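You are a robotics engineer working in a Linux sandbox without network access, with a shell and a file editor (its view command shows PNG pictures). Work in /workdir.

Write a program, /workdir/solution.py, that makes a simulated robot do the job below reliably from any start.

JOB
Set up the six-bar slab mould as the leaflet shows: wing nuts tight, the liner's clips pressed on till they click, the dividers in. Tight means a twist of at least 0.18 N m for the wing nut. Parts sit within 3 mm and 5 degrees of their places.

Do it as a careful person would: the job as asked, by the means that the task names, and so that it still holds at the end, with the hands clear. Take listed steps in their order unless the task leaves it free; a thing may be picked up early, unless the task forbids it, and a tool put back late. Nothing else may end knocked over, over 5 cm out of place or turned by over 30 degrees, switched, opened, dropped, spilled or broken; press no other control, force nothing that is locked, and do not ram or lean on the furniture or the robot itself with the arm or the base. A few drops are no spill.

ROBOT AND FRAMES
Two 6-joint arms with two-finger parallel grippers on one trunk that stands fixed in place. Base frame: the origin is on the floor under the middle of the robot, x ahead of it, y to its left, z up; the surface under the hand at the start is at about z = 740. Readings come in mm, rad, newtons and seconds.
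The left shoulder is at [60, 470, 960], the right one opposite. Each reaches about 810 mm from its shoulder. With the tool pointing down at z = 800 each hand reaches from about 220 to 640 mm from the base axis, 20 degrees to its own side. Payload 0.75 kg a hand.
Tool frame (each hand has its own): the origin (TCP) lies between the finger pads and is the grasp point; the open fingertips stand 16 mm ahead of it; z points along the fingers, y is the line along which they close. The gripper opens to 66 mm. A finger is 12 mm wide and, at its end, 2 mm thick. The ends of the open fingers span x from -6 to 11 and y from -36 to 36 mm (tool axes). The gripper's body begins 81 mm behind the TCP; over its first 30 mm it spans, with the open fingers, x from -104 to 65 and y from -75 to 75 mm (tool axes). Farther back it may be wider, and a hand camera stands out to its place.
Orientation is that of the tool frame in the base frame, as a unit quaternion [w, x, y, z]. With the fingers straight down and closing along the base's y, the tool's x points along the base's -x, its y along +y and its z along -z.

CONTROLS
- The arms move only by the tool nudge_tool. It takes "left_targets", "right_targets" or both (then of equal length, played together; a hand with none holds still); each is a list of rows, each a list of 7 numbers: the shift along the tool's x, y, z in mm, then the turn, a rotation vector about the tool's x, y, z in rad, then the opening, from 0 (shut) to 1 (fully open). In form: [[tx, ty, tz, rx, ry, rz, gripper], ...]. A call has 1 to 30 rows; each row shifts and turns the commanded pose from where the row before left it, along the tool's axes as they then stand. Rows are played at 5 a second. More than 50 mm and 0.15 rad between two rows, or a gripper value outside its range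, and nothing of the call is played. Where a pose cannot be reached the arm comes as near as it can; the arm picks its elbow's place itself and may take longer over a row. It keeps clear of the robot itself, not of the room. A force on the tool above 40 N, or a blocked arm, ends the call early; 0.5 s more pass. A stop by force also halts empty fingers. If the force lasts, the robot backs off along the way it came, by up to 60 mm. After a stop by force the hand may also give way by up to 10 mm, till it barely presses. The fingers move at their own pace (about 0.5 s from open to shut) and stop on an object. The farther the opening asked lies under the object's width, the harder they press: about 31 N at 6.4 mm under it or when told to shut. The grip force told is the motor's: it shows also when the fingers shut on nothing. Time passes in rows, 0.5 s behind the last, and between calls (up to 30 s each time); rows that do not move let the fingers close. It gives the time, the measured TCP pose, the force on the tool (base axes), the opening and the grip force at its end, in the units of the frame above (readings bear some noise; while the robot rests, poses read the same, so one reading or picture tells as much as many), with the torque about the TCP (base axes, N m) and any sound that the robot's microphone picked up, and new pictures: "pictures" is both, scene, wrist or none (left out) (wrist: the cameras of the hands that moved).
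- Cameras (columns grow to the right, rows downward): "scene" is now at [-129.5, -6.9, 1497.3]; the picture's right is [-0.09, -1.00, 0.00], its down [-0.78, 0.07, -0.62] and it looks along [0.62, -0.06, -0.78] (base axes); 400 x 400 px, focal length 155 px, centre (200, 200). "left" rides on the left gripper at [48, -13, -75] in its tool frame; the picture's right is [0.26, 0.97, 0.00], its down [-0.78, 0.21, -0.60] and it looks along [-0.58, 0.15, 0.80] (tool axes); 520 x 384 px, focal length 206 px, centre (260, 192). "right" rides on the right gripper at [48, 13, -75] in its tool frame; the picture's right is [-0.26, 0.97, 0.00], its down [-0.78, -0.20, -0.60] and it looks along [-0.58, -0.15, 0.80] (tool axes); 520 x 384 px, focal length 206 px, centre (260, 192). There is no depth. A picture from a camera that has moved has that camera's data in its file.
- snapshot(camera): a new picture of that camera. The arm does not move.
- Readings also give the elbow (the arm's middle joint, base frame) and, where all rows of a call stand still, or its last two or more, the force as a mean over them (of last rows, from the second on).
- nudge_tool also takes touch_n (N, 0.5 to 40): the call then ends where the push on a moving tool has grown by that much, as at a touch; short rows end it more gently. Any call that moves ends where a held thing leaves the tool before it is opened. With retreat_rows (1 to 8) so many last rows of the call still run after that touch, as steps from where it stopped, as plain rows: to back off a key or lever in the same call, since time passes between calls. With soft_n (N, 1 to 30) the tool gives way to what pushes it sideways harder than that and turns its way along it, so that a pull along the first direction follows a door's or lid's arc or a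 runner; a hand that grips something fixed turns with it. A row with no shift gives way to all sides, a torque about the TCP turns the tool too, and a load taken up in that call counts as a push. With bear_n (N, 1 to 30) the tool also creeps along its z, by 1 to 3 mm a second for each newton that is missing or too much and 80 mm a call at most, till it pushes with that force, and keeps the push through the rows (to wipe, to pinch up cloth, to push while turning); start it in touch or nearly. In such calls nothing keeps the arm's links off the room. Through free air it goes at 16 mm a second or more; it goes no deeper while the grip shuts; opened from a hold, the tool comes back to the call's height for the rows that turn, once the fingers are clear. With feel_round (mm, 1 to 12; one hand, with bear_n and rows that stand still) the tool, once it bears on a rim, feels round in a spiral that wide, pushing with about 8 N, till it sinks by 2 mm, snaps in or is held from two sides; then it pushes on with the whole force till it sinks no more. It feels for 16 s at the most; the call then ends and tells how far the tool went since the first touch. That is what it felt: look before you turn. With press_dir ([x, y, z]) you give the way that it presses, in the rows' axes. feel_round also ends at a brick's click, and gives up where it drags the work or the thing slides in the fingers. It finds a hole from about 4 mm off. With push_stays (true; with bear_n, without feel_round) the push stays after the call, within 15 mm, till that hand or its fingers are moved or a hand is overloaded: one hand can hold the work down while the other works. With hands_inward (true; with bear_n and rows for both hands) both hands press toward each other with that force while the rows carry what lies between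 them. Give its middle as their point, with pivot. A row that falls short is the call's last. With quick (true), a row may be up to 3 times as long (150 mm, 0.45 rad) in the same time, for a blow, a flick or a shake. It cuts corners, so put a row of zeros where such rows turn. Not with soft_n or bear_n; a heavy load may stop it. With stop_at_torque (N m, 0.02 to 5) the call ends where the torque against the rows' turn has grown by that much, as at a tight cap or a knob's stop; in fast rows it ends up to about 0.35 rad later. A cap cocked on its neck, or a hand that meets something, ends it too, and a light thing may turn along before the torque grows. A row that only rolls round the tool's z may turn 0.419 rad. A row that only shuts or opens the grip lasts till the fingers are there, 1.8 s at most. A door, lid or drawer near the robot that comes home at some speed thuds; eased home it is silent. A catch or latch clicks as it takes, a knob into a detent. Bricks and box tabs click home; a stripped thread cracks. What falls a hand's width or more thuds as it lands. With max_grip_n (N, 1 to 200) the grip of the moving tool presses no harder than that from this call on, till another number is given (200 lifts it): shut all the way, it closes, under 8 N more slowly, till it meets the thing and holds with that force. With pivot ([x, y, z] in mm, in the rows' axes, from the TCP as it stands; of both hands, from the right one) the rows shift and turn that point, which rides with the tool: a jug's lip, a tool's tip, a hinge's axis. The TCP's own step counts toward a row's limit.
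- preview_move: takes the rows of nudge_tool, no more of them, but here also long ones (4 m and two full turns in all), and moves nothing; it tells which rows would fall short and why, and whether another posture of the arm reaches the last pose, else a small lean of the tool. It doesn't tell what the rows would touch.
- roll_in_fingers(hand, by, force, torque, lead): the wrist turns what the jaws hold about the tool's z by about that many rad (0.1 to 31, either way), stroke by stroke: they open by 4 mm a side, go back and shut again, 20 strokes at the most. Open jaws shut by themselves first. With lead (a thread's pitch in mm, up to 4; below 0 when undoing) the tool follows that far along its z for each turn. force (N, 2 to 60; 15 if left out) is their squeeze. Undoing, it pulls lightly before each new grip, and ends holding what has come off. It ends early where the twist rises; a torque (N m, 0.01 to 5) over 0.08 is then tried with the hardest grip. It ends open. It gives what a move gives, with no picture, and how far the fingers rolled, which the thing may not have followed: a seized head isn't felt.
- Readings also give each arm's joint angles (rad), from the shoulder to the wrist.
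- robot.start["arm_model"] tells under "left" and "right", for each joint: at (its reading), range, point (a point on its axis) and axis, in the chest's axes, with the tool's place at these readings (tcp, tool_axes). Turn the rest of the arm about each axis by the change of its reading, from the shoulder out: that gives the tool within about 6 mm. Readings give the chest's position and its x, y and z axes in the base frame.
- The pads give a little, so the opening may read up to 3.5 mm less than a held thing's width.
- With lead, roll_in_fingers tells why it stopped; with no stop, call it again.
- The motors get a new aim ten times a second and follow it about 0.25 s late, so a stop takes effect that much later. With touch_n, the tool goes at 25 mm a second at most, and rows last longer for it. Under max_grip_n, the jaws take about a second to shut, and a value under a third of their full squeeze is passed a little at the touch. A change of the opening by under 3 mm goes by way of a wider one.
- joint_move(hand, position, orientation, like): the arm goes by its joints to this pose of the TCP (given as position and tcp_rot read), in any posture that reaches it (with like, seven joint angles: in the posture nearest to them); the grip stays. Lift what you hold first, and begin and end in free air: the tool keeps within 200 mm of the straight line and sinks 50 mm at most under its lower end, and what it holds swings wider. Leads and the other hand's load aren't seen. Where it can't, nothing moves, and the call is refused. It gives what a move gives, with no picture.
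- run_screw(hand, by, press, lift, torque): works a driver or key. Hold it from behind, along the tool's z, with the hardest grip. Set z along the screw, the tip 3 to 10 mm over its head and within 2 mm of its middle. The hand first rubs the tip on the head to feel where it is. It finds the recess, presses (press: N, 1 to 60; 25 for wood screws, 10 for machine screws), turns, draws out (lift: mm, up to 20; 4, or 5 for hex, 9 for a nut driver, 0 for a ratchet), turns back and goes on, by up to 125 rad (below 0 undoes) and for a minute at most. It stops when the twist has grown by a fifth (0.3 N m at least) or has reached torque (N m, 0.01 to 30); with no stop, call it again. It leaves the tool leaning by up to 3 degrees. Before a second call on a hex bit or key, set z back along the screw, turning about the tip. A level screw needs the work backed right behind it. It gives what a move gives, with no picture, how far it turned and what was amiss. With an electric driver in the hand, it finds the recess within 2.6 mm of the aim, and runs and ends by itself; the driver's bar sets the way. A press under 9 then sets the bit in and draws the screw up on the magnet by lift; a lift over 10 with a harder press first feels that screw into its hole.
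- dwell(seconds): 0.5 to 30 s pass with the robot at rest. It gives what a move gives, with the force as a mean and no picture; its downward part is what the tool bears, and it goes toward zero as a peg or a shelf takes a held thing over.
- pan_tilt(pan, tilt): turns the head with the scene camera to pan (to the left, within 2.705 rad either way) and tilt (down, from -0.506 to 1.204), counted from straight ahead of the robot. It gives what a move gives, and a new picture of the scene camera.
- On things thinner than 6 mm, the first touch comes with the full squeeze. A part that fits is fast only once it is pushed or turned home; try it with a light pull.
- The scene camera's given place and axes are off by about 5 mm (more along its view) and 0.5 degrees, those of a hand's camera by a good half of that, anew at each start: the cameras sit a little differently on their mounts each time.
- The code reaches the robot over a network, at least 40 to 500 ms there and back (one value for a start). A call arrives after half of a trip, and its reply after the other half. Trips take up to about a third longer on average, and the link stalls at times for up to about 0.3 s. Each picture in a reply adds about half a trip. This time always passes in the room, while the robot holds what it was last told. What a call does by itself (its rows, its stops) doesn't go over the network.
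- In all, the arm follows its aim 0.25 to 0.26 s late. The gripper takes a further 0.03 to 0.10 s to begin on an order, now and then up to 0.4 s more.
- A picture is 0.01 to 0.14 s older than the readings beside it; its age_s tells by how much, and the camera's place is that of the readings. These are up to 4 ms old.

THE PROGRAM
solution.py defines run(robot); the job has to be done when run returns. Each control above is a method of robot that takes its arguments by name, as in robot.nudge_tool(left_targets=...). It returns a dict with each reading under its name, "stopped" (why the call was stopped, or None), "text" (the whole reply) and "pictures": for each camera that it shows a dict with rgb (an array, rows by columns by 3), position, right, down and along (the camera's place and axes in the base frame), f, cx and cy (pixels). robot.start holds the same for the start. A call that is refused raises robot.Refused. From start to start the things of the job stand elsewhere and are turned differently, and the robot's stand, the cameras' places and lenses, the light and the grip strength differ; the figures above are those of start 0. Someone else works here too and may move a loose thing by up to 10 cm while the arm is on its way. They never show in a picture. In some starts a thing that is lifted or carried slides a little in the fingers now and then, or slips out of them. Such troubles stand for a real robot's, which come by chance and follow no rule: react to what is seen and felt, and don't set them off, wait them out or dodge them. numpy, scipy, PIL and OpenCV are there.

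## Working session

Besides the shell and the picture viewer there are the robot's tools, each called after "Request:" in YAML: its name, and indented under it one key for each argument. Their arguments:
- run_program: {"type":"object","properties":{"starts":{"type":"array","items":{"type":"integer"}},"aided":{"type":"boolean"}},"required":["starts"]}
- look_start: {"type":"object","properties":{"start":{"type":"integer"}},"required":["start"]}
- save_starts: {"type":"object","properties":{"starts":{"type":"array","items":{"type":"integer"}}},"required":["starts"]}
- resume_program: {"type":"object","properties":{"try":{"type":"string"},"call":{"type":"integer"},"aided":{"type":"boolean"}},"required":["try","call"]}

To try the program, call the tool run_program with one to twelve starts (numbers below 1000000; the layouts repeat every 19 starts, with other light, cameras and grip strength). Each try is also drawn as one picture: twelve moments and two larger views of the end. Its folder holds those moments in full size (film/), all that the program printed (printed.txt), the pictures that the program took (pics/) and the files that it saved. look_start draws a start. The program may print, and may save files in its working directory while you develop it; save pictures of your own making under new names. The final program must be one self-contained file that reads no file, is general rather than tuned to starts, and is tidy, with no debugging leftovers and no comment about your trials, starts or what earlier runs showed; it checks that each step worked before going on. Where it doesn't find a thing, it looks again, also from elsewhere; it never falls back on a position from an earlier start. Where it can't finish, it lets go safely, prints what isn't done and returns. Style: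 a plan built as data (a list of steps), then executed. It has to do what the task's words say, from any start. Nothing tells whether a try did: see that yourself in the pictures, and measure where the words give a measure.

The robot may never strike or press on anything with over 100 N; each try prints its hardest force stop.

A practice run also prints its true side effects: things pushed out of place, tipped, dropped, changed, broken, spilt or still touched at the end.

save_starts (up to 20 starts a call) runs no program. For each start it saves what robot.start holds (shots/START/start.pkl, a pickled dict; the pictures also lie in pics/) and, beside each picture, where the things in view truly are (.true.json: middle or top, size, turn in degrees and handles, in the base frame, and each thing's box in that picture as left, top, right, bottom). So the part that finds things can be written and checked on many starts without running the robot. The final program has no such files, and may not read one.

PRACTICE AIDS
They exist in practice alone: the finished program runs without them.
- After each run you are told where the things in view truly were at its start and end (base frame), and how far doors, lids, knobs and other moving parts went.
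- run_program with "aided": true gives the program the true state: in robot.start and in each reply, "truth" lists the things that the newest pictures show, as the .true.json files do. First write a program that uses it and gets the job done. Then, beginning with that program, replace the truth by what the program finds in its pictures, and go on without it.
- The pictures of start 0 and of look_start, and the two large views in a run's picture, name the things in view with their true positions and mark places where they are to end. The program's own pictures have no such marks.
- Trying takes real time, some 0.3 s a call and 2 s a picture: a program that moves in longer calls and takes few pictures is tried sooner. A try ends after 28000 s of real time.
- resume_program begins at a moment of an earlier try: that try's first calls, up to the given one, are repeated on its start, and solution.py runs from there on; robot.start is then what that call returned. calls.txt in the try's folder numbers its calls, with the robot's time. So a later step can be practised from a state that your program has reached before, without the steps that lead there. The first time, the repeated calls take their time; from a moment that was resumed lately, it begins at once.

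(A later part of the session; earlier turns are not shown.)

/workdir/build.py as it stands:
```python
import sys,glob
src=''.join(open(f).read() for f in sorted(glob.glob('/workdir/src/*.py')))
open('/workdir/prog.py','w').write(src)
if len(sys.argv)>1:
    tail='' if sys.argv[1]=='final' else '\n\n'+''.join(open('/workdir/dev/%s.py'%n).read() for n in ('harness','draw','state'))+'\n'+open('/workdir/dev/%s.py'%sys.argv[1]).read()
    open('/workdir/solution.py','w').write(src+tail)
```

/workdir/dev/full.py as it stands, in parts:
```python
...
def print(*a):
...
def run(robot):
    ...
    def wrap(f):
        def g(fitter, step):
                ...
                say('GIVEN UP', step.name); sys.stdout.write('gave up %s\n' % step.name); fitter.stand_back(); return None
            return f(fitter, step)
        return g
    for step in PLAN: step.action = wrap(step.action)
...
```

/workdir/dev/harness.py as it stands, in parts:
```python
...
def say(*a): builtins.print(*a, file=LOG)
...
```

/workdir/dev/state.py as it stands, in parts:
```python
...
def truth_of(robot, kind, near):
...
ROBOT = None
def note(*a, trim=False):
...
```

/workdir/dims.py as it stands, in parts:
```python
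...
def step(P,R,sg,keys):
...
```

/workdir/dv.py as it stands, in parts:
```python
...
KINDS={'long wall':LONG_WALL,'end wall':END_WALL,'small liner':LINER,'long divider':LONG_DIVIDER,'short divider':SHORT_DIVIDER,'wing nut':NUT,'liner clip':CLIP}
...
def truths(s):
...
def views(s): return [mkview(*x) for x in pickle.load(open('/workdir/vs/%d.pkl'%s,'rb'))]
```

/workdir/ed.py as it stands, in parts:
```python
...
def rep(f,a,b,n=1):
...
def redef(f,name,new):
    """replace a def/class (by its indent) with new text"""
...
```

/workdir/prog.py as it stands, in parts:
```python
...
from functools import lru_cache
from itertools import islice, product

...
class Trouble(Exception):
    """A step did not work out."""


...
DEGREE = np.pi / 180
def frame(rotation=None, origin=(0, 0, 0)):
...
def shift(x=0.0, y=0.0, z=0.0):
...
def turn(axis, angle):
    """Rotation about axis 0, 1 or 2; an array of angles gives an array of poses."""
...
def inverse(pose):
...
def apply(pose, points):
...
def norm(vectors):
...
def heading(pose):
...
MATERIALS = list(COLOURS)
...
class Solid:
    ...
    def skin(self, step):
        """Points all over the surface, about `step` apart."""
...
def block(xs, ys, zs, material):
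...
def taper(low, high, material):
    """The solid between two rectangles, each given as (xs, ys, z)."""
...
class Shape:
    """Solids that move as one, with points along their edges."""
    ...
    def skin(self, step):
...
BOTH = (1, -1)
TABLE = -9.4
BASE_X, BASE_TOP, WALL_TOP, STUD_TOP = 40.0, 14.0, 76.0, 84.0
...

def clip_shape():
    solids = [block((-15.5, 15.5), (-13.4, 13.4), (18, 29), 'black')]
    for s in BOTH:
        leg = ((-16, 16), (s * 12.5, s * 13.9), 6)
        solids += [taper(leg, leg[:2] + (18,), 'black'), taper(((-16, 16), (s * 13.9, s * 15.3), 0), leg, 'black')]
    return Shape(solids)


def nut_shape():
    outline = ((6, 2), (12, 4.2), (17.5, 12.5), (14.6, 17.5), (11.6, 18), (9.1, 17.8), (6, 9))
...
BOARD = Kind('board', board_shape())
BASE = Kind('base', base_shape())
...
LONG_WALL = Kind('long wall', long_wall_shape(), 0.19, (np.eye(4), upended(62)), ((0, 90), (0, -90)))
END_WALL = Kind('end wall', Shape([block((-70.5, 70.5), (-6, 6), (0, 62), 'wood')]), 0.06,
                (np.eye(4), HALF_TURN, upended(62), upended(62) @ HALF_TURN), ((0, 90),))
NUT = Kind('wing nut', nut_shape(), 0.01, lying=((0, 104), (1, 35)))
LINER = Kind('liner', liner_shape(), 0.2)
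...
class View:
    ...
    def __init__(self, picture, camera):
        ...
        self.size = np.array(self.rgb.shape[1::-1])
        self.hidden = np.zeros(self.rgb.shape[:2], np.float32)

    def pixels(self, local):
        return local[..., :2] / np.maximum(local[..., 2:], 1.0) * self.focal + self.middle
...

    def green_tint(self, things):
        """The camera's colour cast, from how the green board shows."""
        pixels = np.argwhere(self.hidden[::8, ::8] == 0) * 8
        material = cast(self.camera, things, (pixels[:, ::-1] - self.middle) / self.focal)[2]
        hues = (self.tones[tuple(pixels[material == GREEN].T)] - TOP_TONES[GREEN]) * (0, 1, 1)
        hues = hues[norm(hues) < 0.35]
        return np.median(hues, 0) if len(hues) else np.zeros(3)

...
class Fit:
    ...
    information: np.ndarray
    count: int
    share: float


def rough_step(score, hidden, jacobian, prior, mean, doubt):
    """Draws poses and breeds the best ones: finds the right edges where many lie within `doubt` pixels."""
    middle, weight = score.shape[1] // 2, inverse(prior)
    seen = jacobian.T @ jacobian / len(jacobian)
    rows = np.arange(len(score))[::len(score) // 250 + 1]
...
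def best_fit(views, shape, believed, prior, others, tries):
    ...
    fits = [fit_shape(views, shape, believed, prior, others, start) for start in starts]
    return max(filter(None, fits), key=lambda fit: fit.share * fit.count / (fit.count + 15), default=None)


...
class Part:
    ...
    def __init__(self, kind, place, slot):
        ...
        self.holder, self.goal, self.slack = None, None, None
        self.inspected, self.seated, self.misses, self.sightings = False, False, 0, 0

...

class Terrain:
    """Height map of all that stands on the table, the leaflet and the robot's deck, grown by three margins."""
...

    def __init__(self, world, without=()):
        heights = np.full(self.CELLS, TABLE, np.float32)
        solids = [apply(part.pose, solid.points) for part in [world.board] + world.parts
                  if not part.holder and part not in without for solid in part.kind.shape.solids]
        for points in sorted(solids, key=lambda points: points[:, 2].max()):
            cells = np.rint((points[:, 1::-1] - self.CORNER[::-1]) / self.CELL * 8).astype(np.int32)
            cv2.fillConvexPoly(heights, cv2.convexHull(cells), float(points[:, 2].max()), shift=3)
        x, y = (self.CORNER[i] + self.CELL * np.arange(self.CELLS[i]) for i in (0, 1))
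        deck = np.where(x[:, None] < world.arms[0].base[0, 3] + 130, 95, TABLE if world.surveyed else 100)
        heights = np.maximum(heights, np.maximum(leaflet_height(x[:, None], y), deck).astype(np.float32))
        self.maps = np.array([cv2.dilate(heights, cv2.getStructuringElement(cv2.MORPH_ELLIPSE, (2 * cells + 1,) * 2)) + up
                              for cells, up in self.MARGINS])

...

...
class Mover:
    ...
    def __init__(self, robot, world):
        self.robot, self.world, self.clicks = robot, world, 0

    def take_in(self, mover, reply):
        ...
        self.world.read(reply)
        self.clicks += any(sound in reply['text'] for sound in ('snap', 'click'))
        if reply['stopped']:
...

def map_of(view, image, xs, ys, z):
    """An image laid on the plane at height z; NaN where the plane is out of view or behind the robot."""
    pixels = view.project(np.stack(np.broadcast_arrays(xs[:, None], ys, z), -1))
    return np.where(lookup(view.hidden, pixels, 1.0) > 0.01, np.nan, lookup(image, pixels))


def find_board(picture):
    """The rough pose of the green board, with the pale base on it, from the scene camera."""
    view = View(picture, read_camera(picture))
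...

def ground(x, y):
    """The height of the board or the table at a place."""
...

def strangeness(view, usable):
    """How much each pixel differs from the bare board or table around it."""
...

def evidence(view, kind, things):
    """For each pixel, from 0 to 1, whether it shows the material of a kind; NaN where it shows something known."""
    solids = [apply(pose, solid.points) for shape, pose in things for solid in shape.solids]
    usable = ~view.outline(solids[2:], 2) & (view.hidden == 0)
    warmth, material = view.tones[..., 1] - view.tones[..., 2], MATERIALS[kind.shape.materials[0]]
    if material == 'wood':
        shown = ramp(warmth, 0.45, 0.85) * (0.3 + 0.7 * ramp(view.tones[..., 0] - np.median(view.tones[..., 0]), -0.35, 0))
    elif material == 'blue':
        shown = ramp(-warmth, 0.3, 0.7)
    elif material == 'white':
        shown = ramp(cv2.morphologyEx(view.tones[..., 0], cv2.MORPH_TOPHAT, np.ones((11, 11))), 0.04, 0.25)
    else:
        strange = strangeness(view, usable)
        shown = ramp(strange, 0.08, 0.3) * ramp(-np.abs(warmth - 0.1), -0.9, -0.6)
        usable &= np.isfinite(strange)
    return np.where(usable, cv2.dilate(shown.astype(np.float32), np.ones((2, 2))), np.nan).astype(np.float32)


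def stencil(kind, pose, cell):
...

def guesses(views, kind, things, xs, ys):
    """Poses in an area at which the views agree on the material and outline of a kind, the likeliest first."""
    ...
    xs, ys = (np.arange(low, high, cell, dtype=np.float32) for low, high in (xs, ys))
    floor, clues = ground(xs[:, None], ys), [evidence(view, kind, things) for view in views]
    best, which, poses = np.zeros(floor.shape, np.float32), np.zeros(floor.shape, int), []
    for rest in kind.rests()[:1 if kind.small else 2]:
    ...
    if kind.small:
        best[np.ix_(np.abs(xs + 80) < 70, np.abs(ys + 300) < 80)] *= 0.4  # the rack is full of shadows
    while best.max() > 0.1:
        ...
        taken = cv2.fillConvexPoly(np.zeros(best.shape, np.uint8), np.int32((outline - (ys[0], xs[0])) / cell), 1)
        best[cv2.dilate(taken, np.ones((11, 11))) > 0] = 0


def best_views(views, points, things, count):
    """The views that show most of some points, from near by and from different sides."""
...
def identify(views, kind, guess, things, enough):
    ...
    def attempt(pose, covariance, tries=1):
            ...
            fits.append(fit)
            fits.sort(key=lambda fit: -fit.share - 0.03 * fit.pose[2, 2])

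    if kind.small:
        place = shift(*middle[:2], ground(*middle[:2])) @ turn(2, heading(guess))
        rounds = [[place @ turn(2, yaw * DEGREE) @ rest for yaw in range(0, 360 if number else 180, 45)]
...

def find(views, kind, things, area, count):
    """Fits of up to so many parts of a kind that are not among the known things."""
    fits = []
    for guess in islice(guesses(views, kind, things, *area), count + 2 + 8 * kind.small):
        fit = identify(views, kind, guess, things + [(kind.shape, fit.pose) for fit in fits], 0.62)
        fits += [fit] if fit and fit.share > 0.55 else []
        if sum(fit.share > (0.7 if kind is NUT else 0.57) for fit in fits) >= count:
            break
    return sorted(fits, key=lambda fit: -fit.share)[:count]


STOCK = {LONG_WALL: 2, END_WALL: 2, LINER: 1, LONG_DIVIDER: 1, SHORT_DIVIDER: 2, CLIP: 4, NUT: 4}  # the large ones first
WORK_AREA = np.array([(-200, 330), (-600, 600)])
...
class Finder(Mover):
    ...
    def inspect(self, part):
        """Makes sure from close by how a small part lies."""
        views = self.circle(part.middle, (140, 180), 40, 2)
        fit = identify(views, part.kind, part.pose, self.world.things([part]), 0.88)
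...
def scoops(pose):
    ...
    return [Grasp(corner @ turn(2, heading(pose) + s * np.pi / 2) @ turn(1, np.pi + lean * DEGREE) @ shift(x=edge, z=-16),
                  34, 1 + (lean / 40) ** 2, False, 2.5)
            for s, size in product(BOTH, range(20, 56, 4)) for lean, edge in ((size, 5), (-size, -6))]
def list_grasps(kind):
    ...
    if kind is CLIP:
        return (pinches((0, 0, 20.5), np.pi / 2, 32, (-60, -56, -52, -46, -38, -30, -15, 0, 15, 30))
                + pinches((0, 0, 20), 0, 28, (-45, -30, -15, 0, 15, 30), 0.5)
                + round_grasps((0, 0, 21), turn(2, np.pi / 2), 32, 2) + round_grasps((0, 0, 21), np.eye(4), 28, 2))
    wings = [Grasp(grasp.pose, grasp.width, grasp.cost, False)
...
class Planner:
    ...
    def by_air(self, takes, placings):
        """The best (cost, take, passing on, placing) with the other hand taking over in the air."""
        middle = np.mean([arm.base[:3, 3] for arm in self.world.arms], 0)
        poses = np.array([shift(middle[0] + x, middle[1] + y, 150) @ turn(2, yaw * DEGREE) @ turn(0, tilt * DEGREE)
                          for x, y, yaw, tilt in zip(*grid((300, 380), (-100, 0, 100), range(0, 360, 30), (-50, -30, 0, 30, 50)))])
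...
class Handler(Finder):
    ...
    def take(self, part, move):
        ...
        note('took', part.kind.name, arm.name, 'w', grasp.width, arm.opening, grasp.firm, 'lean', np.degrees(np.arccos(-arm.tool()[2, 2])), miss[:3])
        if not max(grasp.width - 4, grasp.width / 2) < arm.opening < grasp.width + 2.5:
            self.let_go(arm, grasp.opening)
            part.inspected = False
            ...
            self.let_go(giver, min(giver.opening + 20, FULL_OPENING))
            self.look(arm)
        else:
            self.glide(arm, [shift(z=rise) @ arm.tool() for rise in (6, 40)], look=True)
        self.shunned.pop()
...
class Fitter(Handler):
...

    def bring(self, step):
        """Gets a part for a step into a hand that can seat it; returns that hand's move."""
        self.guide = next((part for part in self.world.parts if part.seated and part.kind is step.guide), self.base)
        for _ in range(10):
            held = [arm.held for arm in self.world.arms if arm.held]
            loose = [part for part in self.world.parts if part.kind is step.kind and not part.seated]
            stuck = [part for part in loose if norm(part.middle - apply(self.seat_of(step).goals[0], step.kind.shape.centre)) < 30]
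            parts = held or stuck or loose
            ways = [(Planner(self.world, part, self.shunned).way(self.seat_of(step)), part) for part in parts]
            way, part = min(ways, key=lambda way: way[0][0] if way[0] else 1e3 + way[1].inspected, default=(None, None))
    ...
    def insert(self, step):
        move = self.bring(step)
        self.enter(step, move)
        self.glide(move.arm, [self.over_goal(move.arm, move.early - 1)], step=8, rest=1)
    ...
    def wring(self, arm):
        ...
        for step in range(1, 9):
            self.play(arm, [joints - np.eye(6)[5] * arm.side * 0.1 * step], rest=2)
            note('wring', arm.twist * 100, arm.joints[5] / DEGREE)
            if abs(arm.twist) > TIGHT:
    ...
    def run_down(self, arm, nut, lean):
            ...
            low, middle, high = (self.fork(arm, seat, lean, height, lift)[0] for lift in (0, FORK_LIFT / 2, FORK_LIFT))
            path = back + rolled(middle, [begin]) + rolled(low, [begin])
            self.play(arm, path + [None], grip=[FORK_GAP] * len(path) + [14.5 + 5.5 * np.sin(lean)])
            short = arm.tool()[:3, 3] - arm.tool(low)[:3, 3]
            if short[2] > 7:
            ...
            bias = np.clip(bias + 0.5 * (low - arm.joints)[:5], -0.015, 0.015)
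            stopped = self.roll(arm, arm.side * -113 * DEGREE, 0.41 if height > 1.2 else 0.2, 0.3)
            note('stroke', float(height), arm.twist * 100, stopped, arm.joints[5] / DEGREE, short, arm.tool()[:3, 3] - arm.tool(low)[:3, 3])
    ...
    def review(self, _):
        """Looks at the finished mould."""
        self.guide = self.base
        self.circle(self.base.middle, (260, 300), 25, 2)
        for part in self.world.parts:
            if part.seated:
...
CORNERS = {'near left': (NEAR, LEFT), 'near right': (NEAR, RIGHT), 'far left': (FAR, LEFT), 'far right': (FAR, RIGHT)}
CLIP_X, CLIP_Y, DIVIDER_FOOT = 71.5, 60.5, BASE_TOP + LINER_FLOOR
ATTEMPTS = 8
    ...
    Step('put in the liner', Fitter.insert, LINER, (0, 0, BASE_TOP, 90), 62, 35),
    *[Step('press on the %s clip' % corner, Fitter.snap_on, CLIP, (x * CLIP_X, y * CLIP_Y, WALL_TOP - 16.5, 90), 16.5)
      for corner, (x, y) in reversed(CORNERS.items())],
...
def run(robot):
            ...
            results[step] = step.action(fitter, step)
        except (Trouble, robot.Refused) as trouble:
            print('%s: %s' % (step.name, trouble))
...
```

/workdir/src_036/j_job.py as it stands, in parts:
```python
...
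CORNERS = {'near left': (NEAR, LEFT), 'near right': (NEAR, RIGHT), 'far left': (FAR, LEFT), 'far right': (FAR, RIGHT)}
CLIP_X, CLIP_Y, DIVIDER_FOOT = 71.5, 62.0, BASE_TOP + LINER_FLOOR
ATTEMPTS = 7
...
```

View /workdir/v/m.png

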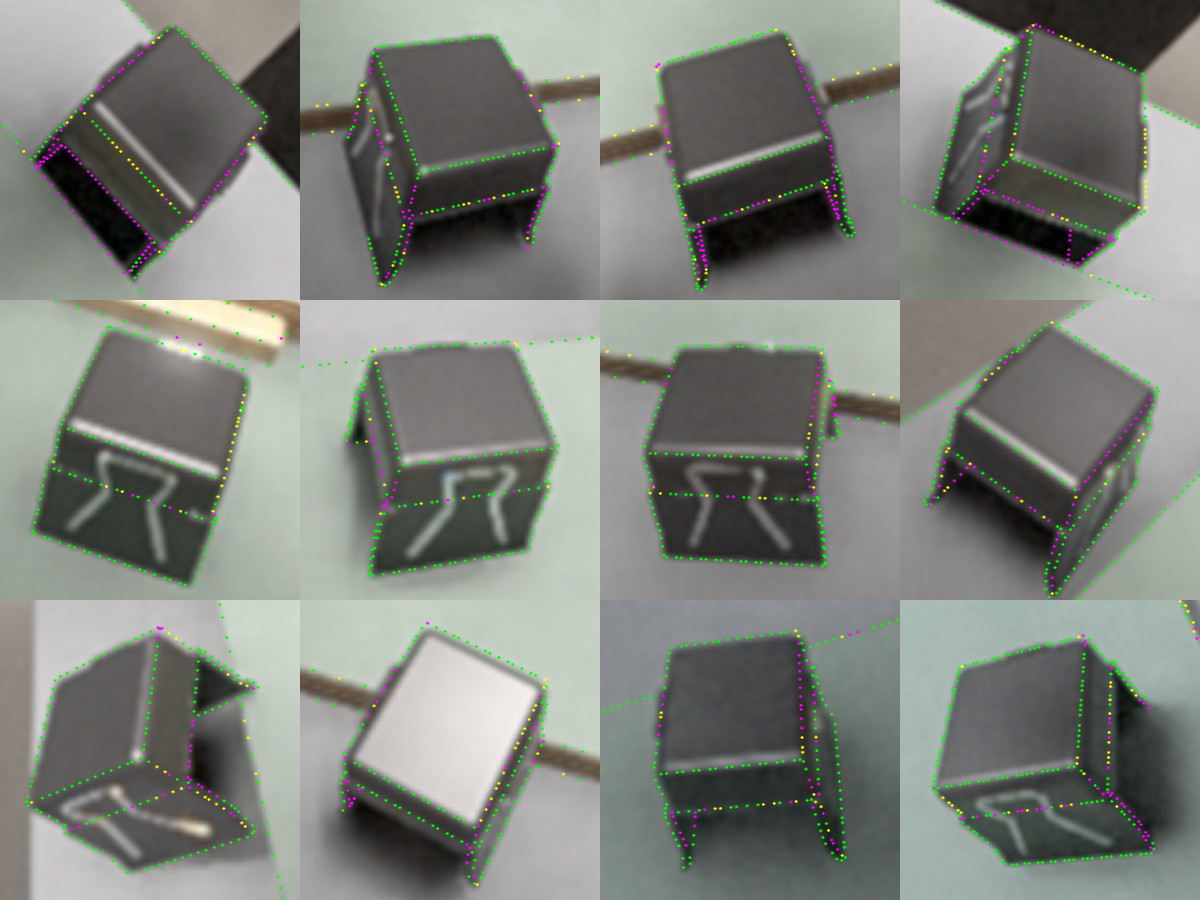

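```bash
cd /workdir; export OMP_NUM_THREADS=1; cat > e1.py <<'E'
from ed import *
redef('b_','clip_shape','''
def clip_shape():
    solids = [block((-15.1, 15.1), (-13.4, 13.4), (17.2, 28.4), 'black')]
    for s in BOTH:
        hip, knee, toe = (((-half, half), (s * (outer - 1.4), s * outer), z)
                          for half, outer, z in ((15.1, 13.4, 17.2), (16, 14.2, 6), (16, 15.6, 0)))
        solids += [taper(knee, hip, 'black'), taper(toe, knee, 'black')]
    return Shape(solids)
''')
rep('j_', "71.5, 60.5,", "71.5, 62.0,")
rep('j_', "WALL_TOP - 16.5, 90), 16.5)", "WALL_TOP - 15.5, 90), 15.5)")
rep('h_', "pinches((0, 0, 20.5), np.pi / 2, 32,", "pinches((0, 0, 20.5), np.pi / 2, 31.5,")
rep('h_', "turn(2, np.pi / 2), 32, 2)", "turn(2, np.pi / 2), 31.5, 2)")
rep('h_', "34, 1 + (lean / 40) ** 2, False, 2.5)", "34, 1 + (lean / 40) ** 2, False, 4.0)")
rep('h_', """        middle = np.mean([arm.base[:3, 3] for arm in self.world.arms], 0)
""", """        if not placings:
            return None
        middle = np.mean([arm.base[:3, 3] for arm in self.world.arms], 0)
""")
# terrain
rep('e_', '''class Terrain:''', '''def heights(things, xs, ys):
    """The height of the highest of these things over each point of a square grid."""
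    result = np.full((len(xs), len(ys)), TABLE, np.float32)
    solids = [apply(pose, solid.points) for shape, pose in things for solid in shape.solids]
    for points in sorted(solids, key=lambda points: points[:, 2].max()):
        cells = np.rint((points[:, 1::-1] - (ys[0], xs[0])) / (xs[1] - xs[0]) * 8).astype(np.int32)
        cv2.fillConvexPoly(result, cv2.convexHull(cells), float(points[:, 2].max()), shift=3)
    return result


class Terrain:''')
rep('e_', """        heights = np.full(self.CELLS, TABLE, np.float32)
        solids = [apply(part.pose, solid.points) for part in [world.board] + world.parts
                  if not part.holder and part not in without for solid in part.kind.shape.solids]
        for points in sorted(solids, key=lambda points: points[:, 2].max()):
            cells = np.rint((points[:, 1::-1] - self.CORNER[::-1]) / self.CELL * 8).astype(np.int32)
            cv2.fillConvexPoly(heights, cv2.convexHull(cells), float(points[:, 2].max()), shift=3)
        x, y = (self.CORNER[i] + self.CELL * np.arange(self.CELLS[i]) for i in (0, 1))
""", """        x, y = (self.CORNER[i] + self.CELL * np.arange(self.CELLS[i]) for i in (0, 1))
        tops = heights(world.things([arm.held for arm in world.arms] + list(without)), x, y)
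""")
rep('e_', "heights = np.maximum(heights, np.maximum(leaflet_height(x[:, None], y), deck).astype(np.float32))", "tops = np.maximum(tops, np.maximum(leaflet_height(x[:, None], y), deck).astype(np.float32))")
rep('e_', "cv2.dilate(heights, cv2", "cv2.dilate(tops, cv2")
# finder
rep('c_', """        self.hidden = np.zeros(self.rgb.shape[:2], np.float32)
""", """        self.hidden = np.zeros(self.rgb.shape[:2], np.float32)
        self.depth = np.full(self.hidden.shape, 1e6, np.float32)
""")
rep('c_', """    def green_tint(self, things):
        \"\"\"The camera's colour cast, from how the green board shows.\"\"\"
        pixels = np.argwhere(self.hidden[::8, ::8] == 0) * 8
        material = cast(self.camera, things, (pixels[:, ::-1] - self.middle) / self.focal)[2]
        hues = (self.tones[tuple(pixels[material == GREEN].T)] - TOP_TONES[GREEN]) * (0, 1, 1)
""", """    def backdrop(self, things):
        \"\"\"What the known things put behind each pixel: its depth, its material and whether it faces up.\"\"\"
        pixels = np.stack(np.meshgrid(*(np.arange(1.5, size, 4) for size in self.size)), -1)
        depth, _, material, normal = cast(self.camera, things, (pixels.reshape(-1, 2) - self.middle) / self.focal)
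        return [values.reshape(pixels.shape[:2]).repeat(4, 0).repeat(4, 1) for values in (depth, material, normal[:, 2] > 0.7)]

    def green_tint(self, things):
        \"\"\"The camera's colour cast, from how the green board shows.\"\"\"
        hues = (self.tones[(self.backdrop(things)[1] == GREEN) & (self.hidden == 0)] - TOP_TONES[GREEN]) * (0, 1, 1)
""")
redef('g_','map_of','''
def map_of(view, image, xs, ys, z):
    """An image laid on the plane at height z; NaN where that is out of view, or behind the robot or a known thing."""
    local = apply(inverse(view.camera), np.stack(np.broadcast_arrays(xs[:, None], ys, z), -1))
    pixels = view.pixels(local)
    covered = (lookup(view.hidden, pixels, 1.0) > 0.01) | (lookup(view.depth, pixels) < local[..., 2] - 6)
    return np.where(covered, np.nan, lookup(image, pixels))
''')
redef('g_','strangeness','''
def strangeness(view, material, faces_up):
    """How much each pixel differs from the bare surface that should be there."""
    result, small = np.full(material.shape, np.inf, np.float32), view.tones[::4, ::4]
    for index, up in product(BACKDROPS, (True, False)):
        region, hue = (material == index) & (faces_up == up), (TOP_TONES if up else SIDE_TONES)[index, 1:]
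        bare = (region & (view.hidden == 0))[::4, ::4] & (norm(small[..., 1:] - hue) < 1.5 * HUE_SPREAD[index])
        if bare.sum() > 20:
            usual = middle = np.median(small[bare], 0)
            for width in (0.35, 0.2, 0.12):
                weight = bare * np.exp(-(norm(small - usual) / width) ** 2)
                total, weight = (cv2.GaussianBlur(image, (0, 0), 5) for image in (small * weight[..., None], weight))
                usual = (total + 0.02 * middle) / (weight[..., None] + 0.02)
            distance = norm((view.tones - cv2.resize(usual, tuple(view.size))) * np.float32([1, 1.5, 1.5]))
            result = np.where(grown(region, 4), np.minimum(result, distance), result)
    return result
''')
redef('g_','evidence','''
def evidence(view, kind, things):
    """For each pixel, from 0 to 1, whether it shows the material of a kind; NaN where a known thing looks alike."""
    depth, behind, faces_up = view.backdrop(things)
    view.depth = depth.astype(np.float32)
    warmth, material = view.tones[..., 1] - view.tones[..., 2], MATERIALS[kind.shape.materials[0]]
    if material == 'wood':
        shown = ramp(warmth, 0.45, 0.85) * (0.3 + 0.7 * ramp(view.tones[..., 0] - np.median(view.tones[..., 0]), -0.35, 0))
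    elif material == 'blue':
        shown = ramp(-warmth, 0.3, 0.7)
    elif material == 'white':
        rims = cv2.morphologyEx(view.tones[..., 0], cv2.MORPH_TOPHAT, np.ones((11, 11)))
        shown = ramp(rims, 0.04, 0.25) * ramp(-warmth, -0.6, -0.35)
    else:
        shown = ramp(strangeness(view, behind, faces_up), 0.08, 0.3) * ramp(-np.abs(warmth - 0.1), -0.9, -0.6)
    alike = grown(np.isin(behind, [MATERIALS.index(name) for name in LOOK_ALIKE[material]]), 3)
    return np.where(alike, np.nan, cv2.dilate(shown.astype(np.float32), np.ones((2, 2)))).astype(np.float32)
''')
rep('g_', '''def ground(x, y):''', '''def grown(mask, pixels):
    return cv2.dilate(mask.astype(np.uint8), np.ones((2 * pixels + 1,) * 2)) > 0


def ground(x, y):''')
rep('g_', '''def map_of(''', '''BACKDROPS = [MATERIALS.index(name) for name in ('table', 'green', 'base', 'wood', 'batten', 'white', 'blue')]
LOOK_ALIKE = {'wood': ('wood', 'base', 'batten', 'hole'), 'blue': ('blue',), 'white': ('white',),
              'steel': ('steel', 'black', 'hole', 'room'), 'black': ('steel', 'black', 'hole', 'room')}


def map_of(''')
rep('g_', "floor, clues = ground(xs[:, None], ys), [evidence(view, kind, things) for view in views]\n", "floor = heights(things, xs, ys) if kind.small else ground(xs[:, None], ys)\n")
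rep('g_', "def guesses(views, kind, things, xs, ys):", "def guesses(views, clues, kind, things, xs, ys):")
rep('g_', '''def best_views(''', '''def tumbled(views, clues, kind, xs, ys):
    """Poses of any slant that a large part may have in an area: drawn at random, and bred where the views agree."""
    cell, shape = 4.0, kind.shape
    xs, ys, zs = (np.arange(low, high, cell, dtype=np.float32) for low, high in (xs, ys, (TABLE, 150)))
    space = np.stack([agreement(views, clues, xs, ys, z) for z in zs], -1)
    corner, points = np.array([xs[0], ys[0], zs[0]]), shape.skin(shape.radius / 5) - shape.centre
    blobs = ndimage.gaussian_filter(space, 3)
    for _ in range(3):
        peak = corner + cell * np.array(np.unravel_index(blobs.argmax(), blobs.shape))
        poses, brood = frame(None, peak)[None], 12000
        for size in (None, 10, 7, 5, 3, 2):
            steps = np.tile(np.eye(4), (len(poses), brood, 1, 1))
            turns = RANDOM.standard_normal((steps.size // 16, 3)) * (size / np.array([30, 80, 80]) if size else 3)
            steps[..., :3, :3] = Rotation.from_rotvec(turns).as_matrix().reshape(-1, brood, 3, 3)
            steps[..., :3, 3] = RANDOM.standard_normal((len(poses), brood, 3)) * (size or shape.radius / 4)
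            poses = np.concatenate([poses, (poses[:, None] @ steps).reshape(-1, 4, 4)])
            merit = ndimage.map_coordinates(space, ((apply(poses, points) - corner) / cell).T, order=1).mean(0)
            poses, brood = poses[np.argsort(-merit)[:50]], 40
        yield poses[0] @ frame(None, -shape.centre)
        blobs[np.ix_(np.abs(xs - peak[0]) < 30, np.abs(ys - peak[1]) < 30)] *= 0.7


def best_views(''')
rep('g_', "place = shift(*middle[:2], ground(*middle[:2])) @ turn(2, heading(guess))", "place = shift(*middle[:2], apply(guess, kind.shape.points)[:, 2].min()) @ turn(2, heading(guess))")
redef('g_','find','''
def find(views, kind, things, area, count):
    """Fits of up to so many parts of a kind that are not among the known things."""
    clues, fits = [evidence(view, kind, things) for view in views], []
    likely = islice(guesses(views, clues, kind, things, *area), count + 2 + 8 * kind.small)
    for guess in likely if kind.small else chain(likely, tumbled(views, clues, kind, *area)):
        fit = identify(views, kind, guess, things + [(kind.shape, fit.pose) for fit in fits], 0.62)
        fits += [fit] if fit and fit.share > 0.55 else []
        if sum(fit.share > (0.7 if kind is NUT else 0.57) for fit in fits) >= count:
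            break
    return sorted(fits, key=lambda fit: -fit.share)[:count]
''')
rep('a_', "from itertools import islice, product", "from itertools import chain, islice, product")
rep('g_', "best[cv2.dilate(taken, np.ones((11, 11))) > 0] = 0", "best[grown(taken, 5)] = 0")
E
python3 e1.py; python3 build.py; (python3 w4.py "(3,9,10,18,15,0,1,2,4)" > /tmp/a.txt 2>&1 & python3 w4.py "(5,6,7,8,11,12,13,14,16,17)" > /tmp/b.txt 2>&1; wait); cat /tmp/a.txt /tmp/b.txt
```

```text
== 3
 long wal   3s 2 0.67 d2 y-180 r86/95
 wing nut   3s 4 0.76 d3 y+0 r1/0
== 9
 liner cl   4s 4 0.62 d1 y-90 r16/21
== 10
 wing nut   5s 4 0.72 X(141,-261)
== 18
== 15
== 0
== 1
== 2
 wing nut  19s 4 
== 4
 wing nut   5s 4 0.70 X(86,285)
== 5
 wing nut  10s 4 
== 6
== 7
== 8
 wing nut  22s 4 0.78 d3 y+0 r2/0 | 0.60 d4 y+10 r6/0
== 11
 liner cl   8s 4 
== 12
== 13
== 14
== 16
 wing nut  11s 4 
== 17
 liner cl  11s 4 
 wing nut   5s 4 0.78 d3 y+2 r3/0
```

```bash
cd /workdir; export OMP_NUM_THREADS=1; cat > w5.py <<'E'
from dv import *
def support(views,clues,points):
    out=[]
    for v,c in zip(views,clues):
        local=apply(inverse(v.camera),points)[None]; px=v.pixels(local)
        cov=(lookup(v.hidden,px,1.0)>0.01)|(lookup(v.depth,px)<local[...,2]-6)
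        out.append(np.where(cov,np.nan,lookup(c,px)))
    return np.nanmean(out)
for s in eval(sys.argv[1]):
    V=views(s); things=[(BOARD.shape,np.eye(4)),(BASE.shape,shift(BASE_X))]; print('==',s)
    f='/tmp/things%d.pkl'%s
    if os.path.exists(f): things+=[(KINDS[n].shape,T) for n,T in pickle.load(open(f,'rb'))]
    else:
        L=[]
        for name in ('long wall','end wall','small liner','long divider','short divider','liner clip'):
            k=KINDS[name]
            for ft in find(V,k,things,WORK_AREA,STOCK[k]): things.append((k.shape,ft.pose)); L.append((name,ft.pose))
        pickle.dump(L,open(f,'wb'))
    T=[t for t in truths(s) if t['name']=='wing nut']; o=[]; C=[evidence(v,NUT,things) for v in V]
    for g in islice(guesses(V,C,NUT,things,*WORK_AREA),14):
        ft=identify(V,NUT,g,things,0.62); d=min(norm(t['c'][:2]-g[:2,3]) for t in T)
        if ft and ft.share>.53 or d<15: o.append('%s(%d,%d)%s'%('T' if d<15 else 'x',*g[:2,3],'%.2f/%d/z%d/s%.2f'%(ft.share,ft.count,apply(ft.pose,NUT.shape.points)[:,2].min(),support(V,C,apply(ft.pose,NUT.shape.skin(4)))) if ft else '-'))
        else: o.append('.')
    print(' '.join(o))
E
(python3 w5.py "(10,18,4)" > /tmp/a.txt 2>&1 & python3 w5.py "(5,8,2)" > /tmp/b.txt 2>&1; wait); cat /tmp/a.txt /tmp/b.txt
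```

```text
== 10
T(-53,382)0.84/348/z0/s0.98 T(-104,442)0.77/352/z-8/s0.93 . x(125,-268)0.68/109/z3/s0.91 T(104,465)0.81/138/z-11/s0.91 x(-5,-423)0.63/155/z-3/s0.95 x(59,-249)0.64/83/z2/s0.79 x(37,-435)0.58/117/z-8/s0.90 . x(-27,-381)0.55/112/z-6/s0.78 x(31,-280)0.55/90/z7/s0.51 . T(104,406)0.87/70/z-1/s0.98 x(23,-307)0.59/76/z0/s0.68
== 18
T(-186,105)0.69/363/z-9/s0.90 T(44,526)0.68/258/z-8/s0.85 T(22,439)0.73/386/z-8/s0.84 T(89,442)0.76/331/z-8/s0.87 . . . x(68,441)0.73/356/z-8/s0.87 x(116,-148)0.59/63/z-3/s0.80 . T(5,435)0.53/231/z-12/s0.81 . . x(34,-379)0.65/42/z-1/s0.74
== 4
T(40,435)0.81/409/z-8/s0.94 T(-69,417)0.87/405/z0/s0.95 T(50,514)0.74/189/z-9/s0.91 x(95,279)0.63/34/z-2/s0.92 T(97,426)0.83/144/z-2/s0.94 x(-173,276)0.54/120/z-5/s0.80 x(70,-390)0.65/68/z3/s0.40 x(68,-279)0.57/109/z-1/s0.74 x(113,147)0.55/126/z-3/s0.78 . x(-33,148)0.63/60/z-4/s0.72 . . .
== 5
T(-126,303)0.90/325/z0/s0.97 . T(61,510)0.87/260/z-9/s0.92 T(-5,426)0.90/338/z0/s0.96 x(119,-330)0.54/154/z4/s0.53 . x(95,-472)0.64/81/z-10/s0.95 x(-110,271)0.56/248/z0/s0.81 T(115,411)0.86/92/z0/s0.98 . x(83,-435)0.72/44/z3/s0.66 . . .
== 8
T(-186,228)0.78/301/z-9/s0.92 T(-146,340)0.83/372/z0/s0.95 T(122,439)0.78/116/z-11/s0.91 . . . . . T(187,264)0.66/269/z-9/s0.88 . . . . T(203,253)0.46/203/z-12/s0.76
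== 2
T(-126,43)0.80/353/z0/s0.97 T(-125,465)0.81/270/z-11/s0.91 . . . T(-174,205)0.74/289/z-9/s0.86 . . x(139,-322)0.62/41/z-2/s0.17 . . x(-63,541)0.58/35/z-9/s0.86 . T(146,244)0.84/197/z0/s0.96
```

```bash
cd /workdir; export OMP_NUM_THREADS=1; cat > e1.py <<'E'
from ed import *
rep('c_', """    count: int
    share: float
""", """    count: int
    share: float

    @property
    def merit(self):
        \"\"\"The share, less what chance may add to it when there are few edges.\"\"\"
        return self.share - 1.2 / np.sqrt(self.count + 1)
""")
rep('c_', "key=lambda fit: fit.share * fit.count / (fit.count + 15), default=None)", "key=lambda fit: fit.merit, default=None)")
rep('g_', """        fits += [fit] if fit and fit.share > 0.55 else []
        if sum(fit.share > (0.7 if kind is NUT else 0.57) for fit in fits) >= count:
            break
    return sorted(fits, key=lambda fit: -fit.share)[:count]
""", """        fits += [fit] if fit and fit.merit > (0.55 if kind is NUT else 0.5) else []
        if sum(fit.merit > (0.62 if kind is NUT else 0.54) for fit in fits) >= count:
            break
    return sorted(fits, key=lambda fit: -fit.merit)[:count]
""")
rep('g_', "fits.sort(key=lambda fit: -fit.share - 0.03 * fit.pose[2, 2])", "fits.sort(key=lambda fit: -fit.merit - 0.03 * fit.pose[2, 2])")
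rep('g_', "best[np.ix_(np.abs(xs + 80) < 70, np.abs(ys + 300) < 80)] *= 0.4  # the rack is full of shadows", "best[grown(floor > 5, 6)] *= 0.5  # known things cast shadows")

# ---- sounds, seats, fork
rep('f_', "self.clicks += any(sound in reply['text'] for sound in ('snap', 'click'))", "self.clicks += reply['text'].count('snap') - reply['text'].count('pop')")
rep('f_', "self.robot, self.world, self.clicks = robot, world, 0", "self.robot, self.world = robot, world\n        self.clicks = 0  # how many clips were heard to snap on, and not to pop off again")
rep('i_', """            path = back + rolled(middle, [begin]) + rolled(low, [begin])
            self.play(arm, path + [None], grip=[FORK_GAP] * len(path) + [14.5 + 5.5 * np.sin(lean)])
""", """            self.play(arm, back + rolled(middle, [begin]) + rolled(low, [begin]), grip=FORK_GAP, rest=1)
""")
rep('i_', "            stopped = self.roll(", "            arm.grip = 14.5 + 5.5 * np.sin(lean)\n            stopped = self.roll(")
rep('i_', """            self.play(arm, [joints - np.eye(6)[5] * arm.side * 0.1 * step], rest=2)
""", """            with suppress(Trouble):  # the wings prise at the fingers, which can pass for a grip being lost
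                self.play(arm, [joints - np.eye(6)[5] * arm.side * 0.1 * step], rest=2)
""")
rep('i_', """        if not max(grasp.width - 4, grasp.width / 2) < arm.opening < grasp.width + 2.5:
""", """        if part.kind is CLIP and grasp.firm and abs(arm.opening + grasp.width - 59) < 1.5:  # its length and width look alike
            part.place = part.place @ turn(2, np.pi / 2)
            grasp = Grasp(turn(2, -np.pi / 2) @ grasp.pose, arm.opening, grasp.cost)
        if not max(grasp.width - 3.7, grasp.width / 3) < arm.opening < grasp.width + 2:
""")
redef('i_','leave','''
    def leave(self, step, part, arm):
        """Lets a part go in its seat, and presses on it till it is all the way down and, if it is a clip, has clicked."""
        if part.holder:
            self.release(arm, SETTLING)
        for force in (12, 22, 32, None):
            proud = self.height_of(part, arm)
            if np.isinf(proud):
                self.world.lose(part)
                raise Trouble('the %s is not in its place' % part.kind.name)
            if self.clicked() if part.kind is CLIP else proud < 2.2:
                self.world.put(part, self.mould() @ part.goal, about_middle(part.kind, part.pose, SEATED))
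                part.seated = True
                self.world.jolt()
                return part
            if force:
                arm = self.press_down(step, part, force)
        part.jammed = True
        raise Trouble('the %s does not go all the way down' % part.kind.name)
''')
redef('i_','insert','''
    def clicked(self):
        return self.clicks > sum(part.seated and part.kind is CLIP for part in self.world.parts)

    def fallen_in(self, step):
        """The part that has slipped out of the fingers into the seat of this step, if any has."""
        for part, goal in product(self.loose(step), self.seat_of(step).goals):
            misfit = apply(part.pose, part.kind.shape.points) - apply(goal, part.kind.shape.points)
            if not part.holder and not part.jammed and np.abs(misfit[:, :2]).max() < 5 and misfit[:, 2].min() < step.entry - 6:
                part.goal = inverse(self.mould()) @ goal
                return part
        return None

    def insert(self, step):
        self.guide = next((part for part in self.world.parts if part.seated and part.kind is step.guide), self.base)
        part = self.fallen_in(step)
        if part:
            return self.leave(step, part, None)
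        move = self.bring(step)
        self.enter(step, move)
        if step.kind is CLIP:
            self.snap_on(move.arm)
        else:
            self.glide(move.arm, [self.over_goal(move.arm, move.early - 1)], step=8, rest=1)
            note('down', self.misfit(move.arm.held)[[0, 3]])
        return self.leave(step, move.arm.held, move.arm)
''')
redef('i_','snap_on','''
    def snap_on(self, arm):
        """Presses the held clip down, harder each time, till it clicks."""
        self.align(arm, 6, None, 1.2)
        for force in (8, 16, 24):
            if not self.clicked():
                self.glide(arm, [self.over_goal(arm, 0)], step=4, push=force, rest=2)
                note('press', force, self.misfit(arm.held)[[0, 3]], self.clicked(), np.array(ROBOT.last[arm.name + '_force']), truth_of(ROBOT, CLIP, arm.held.middle))
''')
rep('j_', "corner, Fitter.snap_on, CLIP", "corner, Fitter.insert, CLIP")
rep('i_', """        self.guide = next((part for part in self.world.parts if part.seated and part.kind is step.guide), self.base)
        for _ in range(10):
""", """        for _ in range(10):
""")
rep('i_', """            loose = [part for part in self.world.parts if part.kind is step.kind and not part.seated]
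            stuck = [part for part in loose if norm(part.middle - apply(self.seat_of(step).goals[0], step.kind.shape.centre)) < 30]
            parts = held or stuck or loose
""", """            seat = apply(self.seat_of(step).goals[0], step.kind.shape.centre)
            stuck = [part for part in self.loose(step) if norm(part.middle - seat) < 40]
            parts = held or stuck or self.loose(step)
""")
rep('i_', '''    def bring(self, step):''', '''    def loose(self, step):
        return [part for part in self.world.parts if part.kind is step.kind and not part.seated]

    def bring(self, step):''')
rep('i_', """        move = self.bring(step)
        arm, nut, watcher""", """        self.guide = self.base
        move = self.bring(step)
        arm, nut, watcher""")
rep('i_', """        self.look(arm)
        if part.sightings == sightings:""", """        if arm:
            self.look(arm)
        if part.sightings == sightings:""")
rep('e_', "self.inspected, self.seated, self.misses, self.sightings = False, False, 0, 0", "self.inspected, self.seated, self.jammed, self.misses, self.sightings = False, False, False, 0, 0")
rep('g_', "views = self.circle(part.middle, (140, 180), 40, 2)", "views = self.circle(part.middle, (140, 180), 45, 2)")
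rep('a_', '''    """A step did not work out."""
''', '''    """A step did not work out."""
''')
rep('j_', "except (Trouble, robot.Refused) as trouble:", "except (Trouble, robot.Refused, ValueError) as trouble:")
rep('dev/full.py', "            return f(fitter, step)\n", """            try: return f(fitter, step)
            except ValueError: say(traceback.format_exc()); raise
""")
E
python3 e1.py; python3 build.py; cat > x5.py <<'E'
from vv import *
def test(run,calls,kind,near,lab):
    R=records(run); V=[mk(r) for r in R if r[0] in calls]; P=V[-1][1]
    ps=[(k,T) for k,T,_,_ in P]; i=min([i for i,(k,T) in enumerate(ps) if k is kind],key=lambda i:norm(apply(ps[i][1],kind.shape.centre)-near),default=None)
    T0=ps[i][1] if i is not None and norm(apply(ps[i][1],kind.shape.centre)-near)<30 else None
    th=[(k.shape,T) for j,(k,T) in enumerate(ps) if not(j==i and T0 is not None)]; V=[v for v,_ in V]
    area=np.array(near)[:2,None]+np.array([-1,1])*(150+kind.shape.radius); t=time.time()
    print(lab,len(V),[('%.2f'%f.merit,apply(f.pose,kind.shape.centre).round(),round(heading(f.pose)/DEGREE),round(np.degrees(np.arccos(f.pose[2,2])))) for f in find(V,kind,th,area,1)],'%.1fs'%(time.time()-t))
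    if not kind.small:
        t=time.time(); C=[evidence(v,kind,th) for v in V]
        for g in tumbled(V,C,kind,*area):
            f=identify(V,kind,g,th,0.62); print('    tumbled',apply(g,kind.shape.centre).round(),g[:3,0].round(2),g[:3,1].round(2),f and ('%.2f'%f.merit,apply(f.pose,kind.shape.centre).round()),'%.1fs'%(time.time()-t))
print([r[0] for r in records('038_start15')][-12:])
test('038_start15',range(38,44),LONG_WALL,(114,0,45),'wall')
test('038_start9',(623,624,622,608),LONG_DIVIDER,(40,0,46),'ldiv')
test('038_start9',(623,624,622,608),SHORT_DIVIDER,(40,30,46),'sdiv')
test('038_start9',(623,624,622,608),CLIP,(111,60,75),'clip')
test('038_start9',(623,624,622,608),NUT,(-34,128,86),'nut')
test('038_start9',(623,624,622,608),END_WALL,(40,101,45),'end')
test('038_start9',(623,624,622,608),LINER,(40,0,45),'liner')
E
python3 x5.py
```

```text
[33, 35, 36, 39, 41, 42, 43, 44, 45, 46, 47, 48]
wall 4 [('0.86', array([115.,  -0.,  44.]), 90, 0)] 1.8s
    tumbled [122.  -7.  51.] [-0.01  1.    0.01] [0.87 0.   0.49] ('0.36', array([122.,  -0.,  48.])) 5.4s
    tumbled [125. -10.  49.] [ 0.01 -1.   -0.02] [-0.83  0.01 -0.56] ('0.38', array([121.,  -1.,  40.])) 10.2s
    tumbled [301. 144.  84.] [ 0.19  0.98 -0.1 ] [-0.48  0.01 -0.88] ('0.04', array([299., 140.,  83.])) 13.2s
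ldiv 4 [('0.76', array([39.,  1., 46.]), -90, 180)] 2.5s
    tumbled [46. 10. 43.] [-0.02  1.    0.02] [0.96 0.01 0.29] ('0.67', array([46.,  5., 47.])) 1.8s
    tumbled [47. 15. 43.] [0.   1.   0.01] [ 0.95 -0.01  0.3 ] ('0.66', array([46., 16., 48.])) 3.2s
    tumbled [40. 10. 59.] [ 0.03 -1.   -0.07] [0.95 0.   0.31] ('0.66', array([46.,  9., 48.])) 5.1s
sdiv 4 [('0.80', array([38., 30., 46.]), -1, 0)] 2.6s
    tumbled [41. 43. 47.] [ 1.    0.01 -0.07] [0.03 0.87 0.5 ] ('0.59', array([42., 43., 49.])) 1.4s
    tumbled [40. 43. 48.] [ 1.    0.   -0.07] [0.03 0.86 0.5 ] ('0.66', array([43., 40., 48.])) 4.8s
    tumbled [212.  65.  81.] [-0.65 -0.57  0.49] [ 0.75 -0.38  0.55] ('0.14', array([213.,  69.,  83.])) 5.9s
clip 4 [('0.76', array([110.,  59.,  74.]), 92, 1)] 1.5s
nut 4 [] 9.3s
end 4 [] 4.3s
    tumbled [220.  91.  63.] [ 0.59  0.58 -0.56] [ 0.79 -0.28  0.54] ('0.44', array([216., 100.,  69.])) 1.1s
    tumbled [212.  91.  75.] [-0.6  -0.47  0.65] [ 0.8  -0.36  0.48] ('0.40', array([209.,  94.,  74.])) 1.9s
    tumbled [212.  85.  71.] [ 0.61  0.57 -0.55] [ 0.79 -0.35  0.51] ('0.29', array([210.,  97.,  74.])) 2.7s
liner 4 [] 4.9s
    tumbled [192.  33.  96.] [1.   0.03 0.03] [-0.03  0.99 -0.16] ('0.08', array([196.,  25., 101.])) 2.2s
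    tumbled [192. -32. 104.] [ 0.99 -0.04  0.1 ] [0.03 0.99 0.13] ('0.12', array([181., -21.,  96.])) 3.8s
    tumbled [191. -34. 103.] [ 0.99 -0.01  0.13] [-0.02  0.97  0.23] ('0.16', array([177., -26.,  91.])) 5.7s
```

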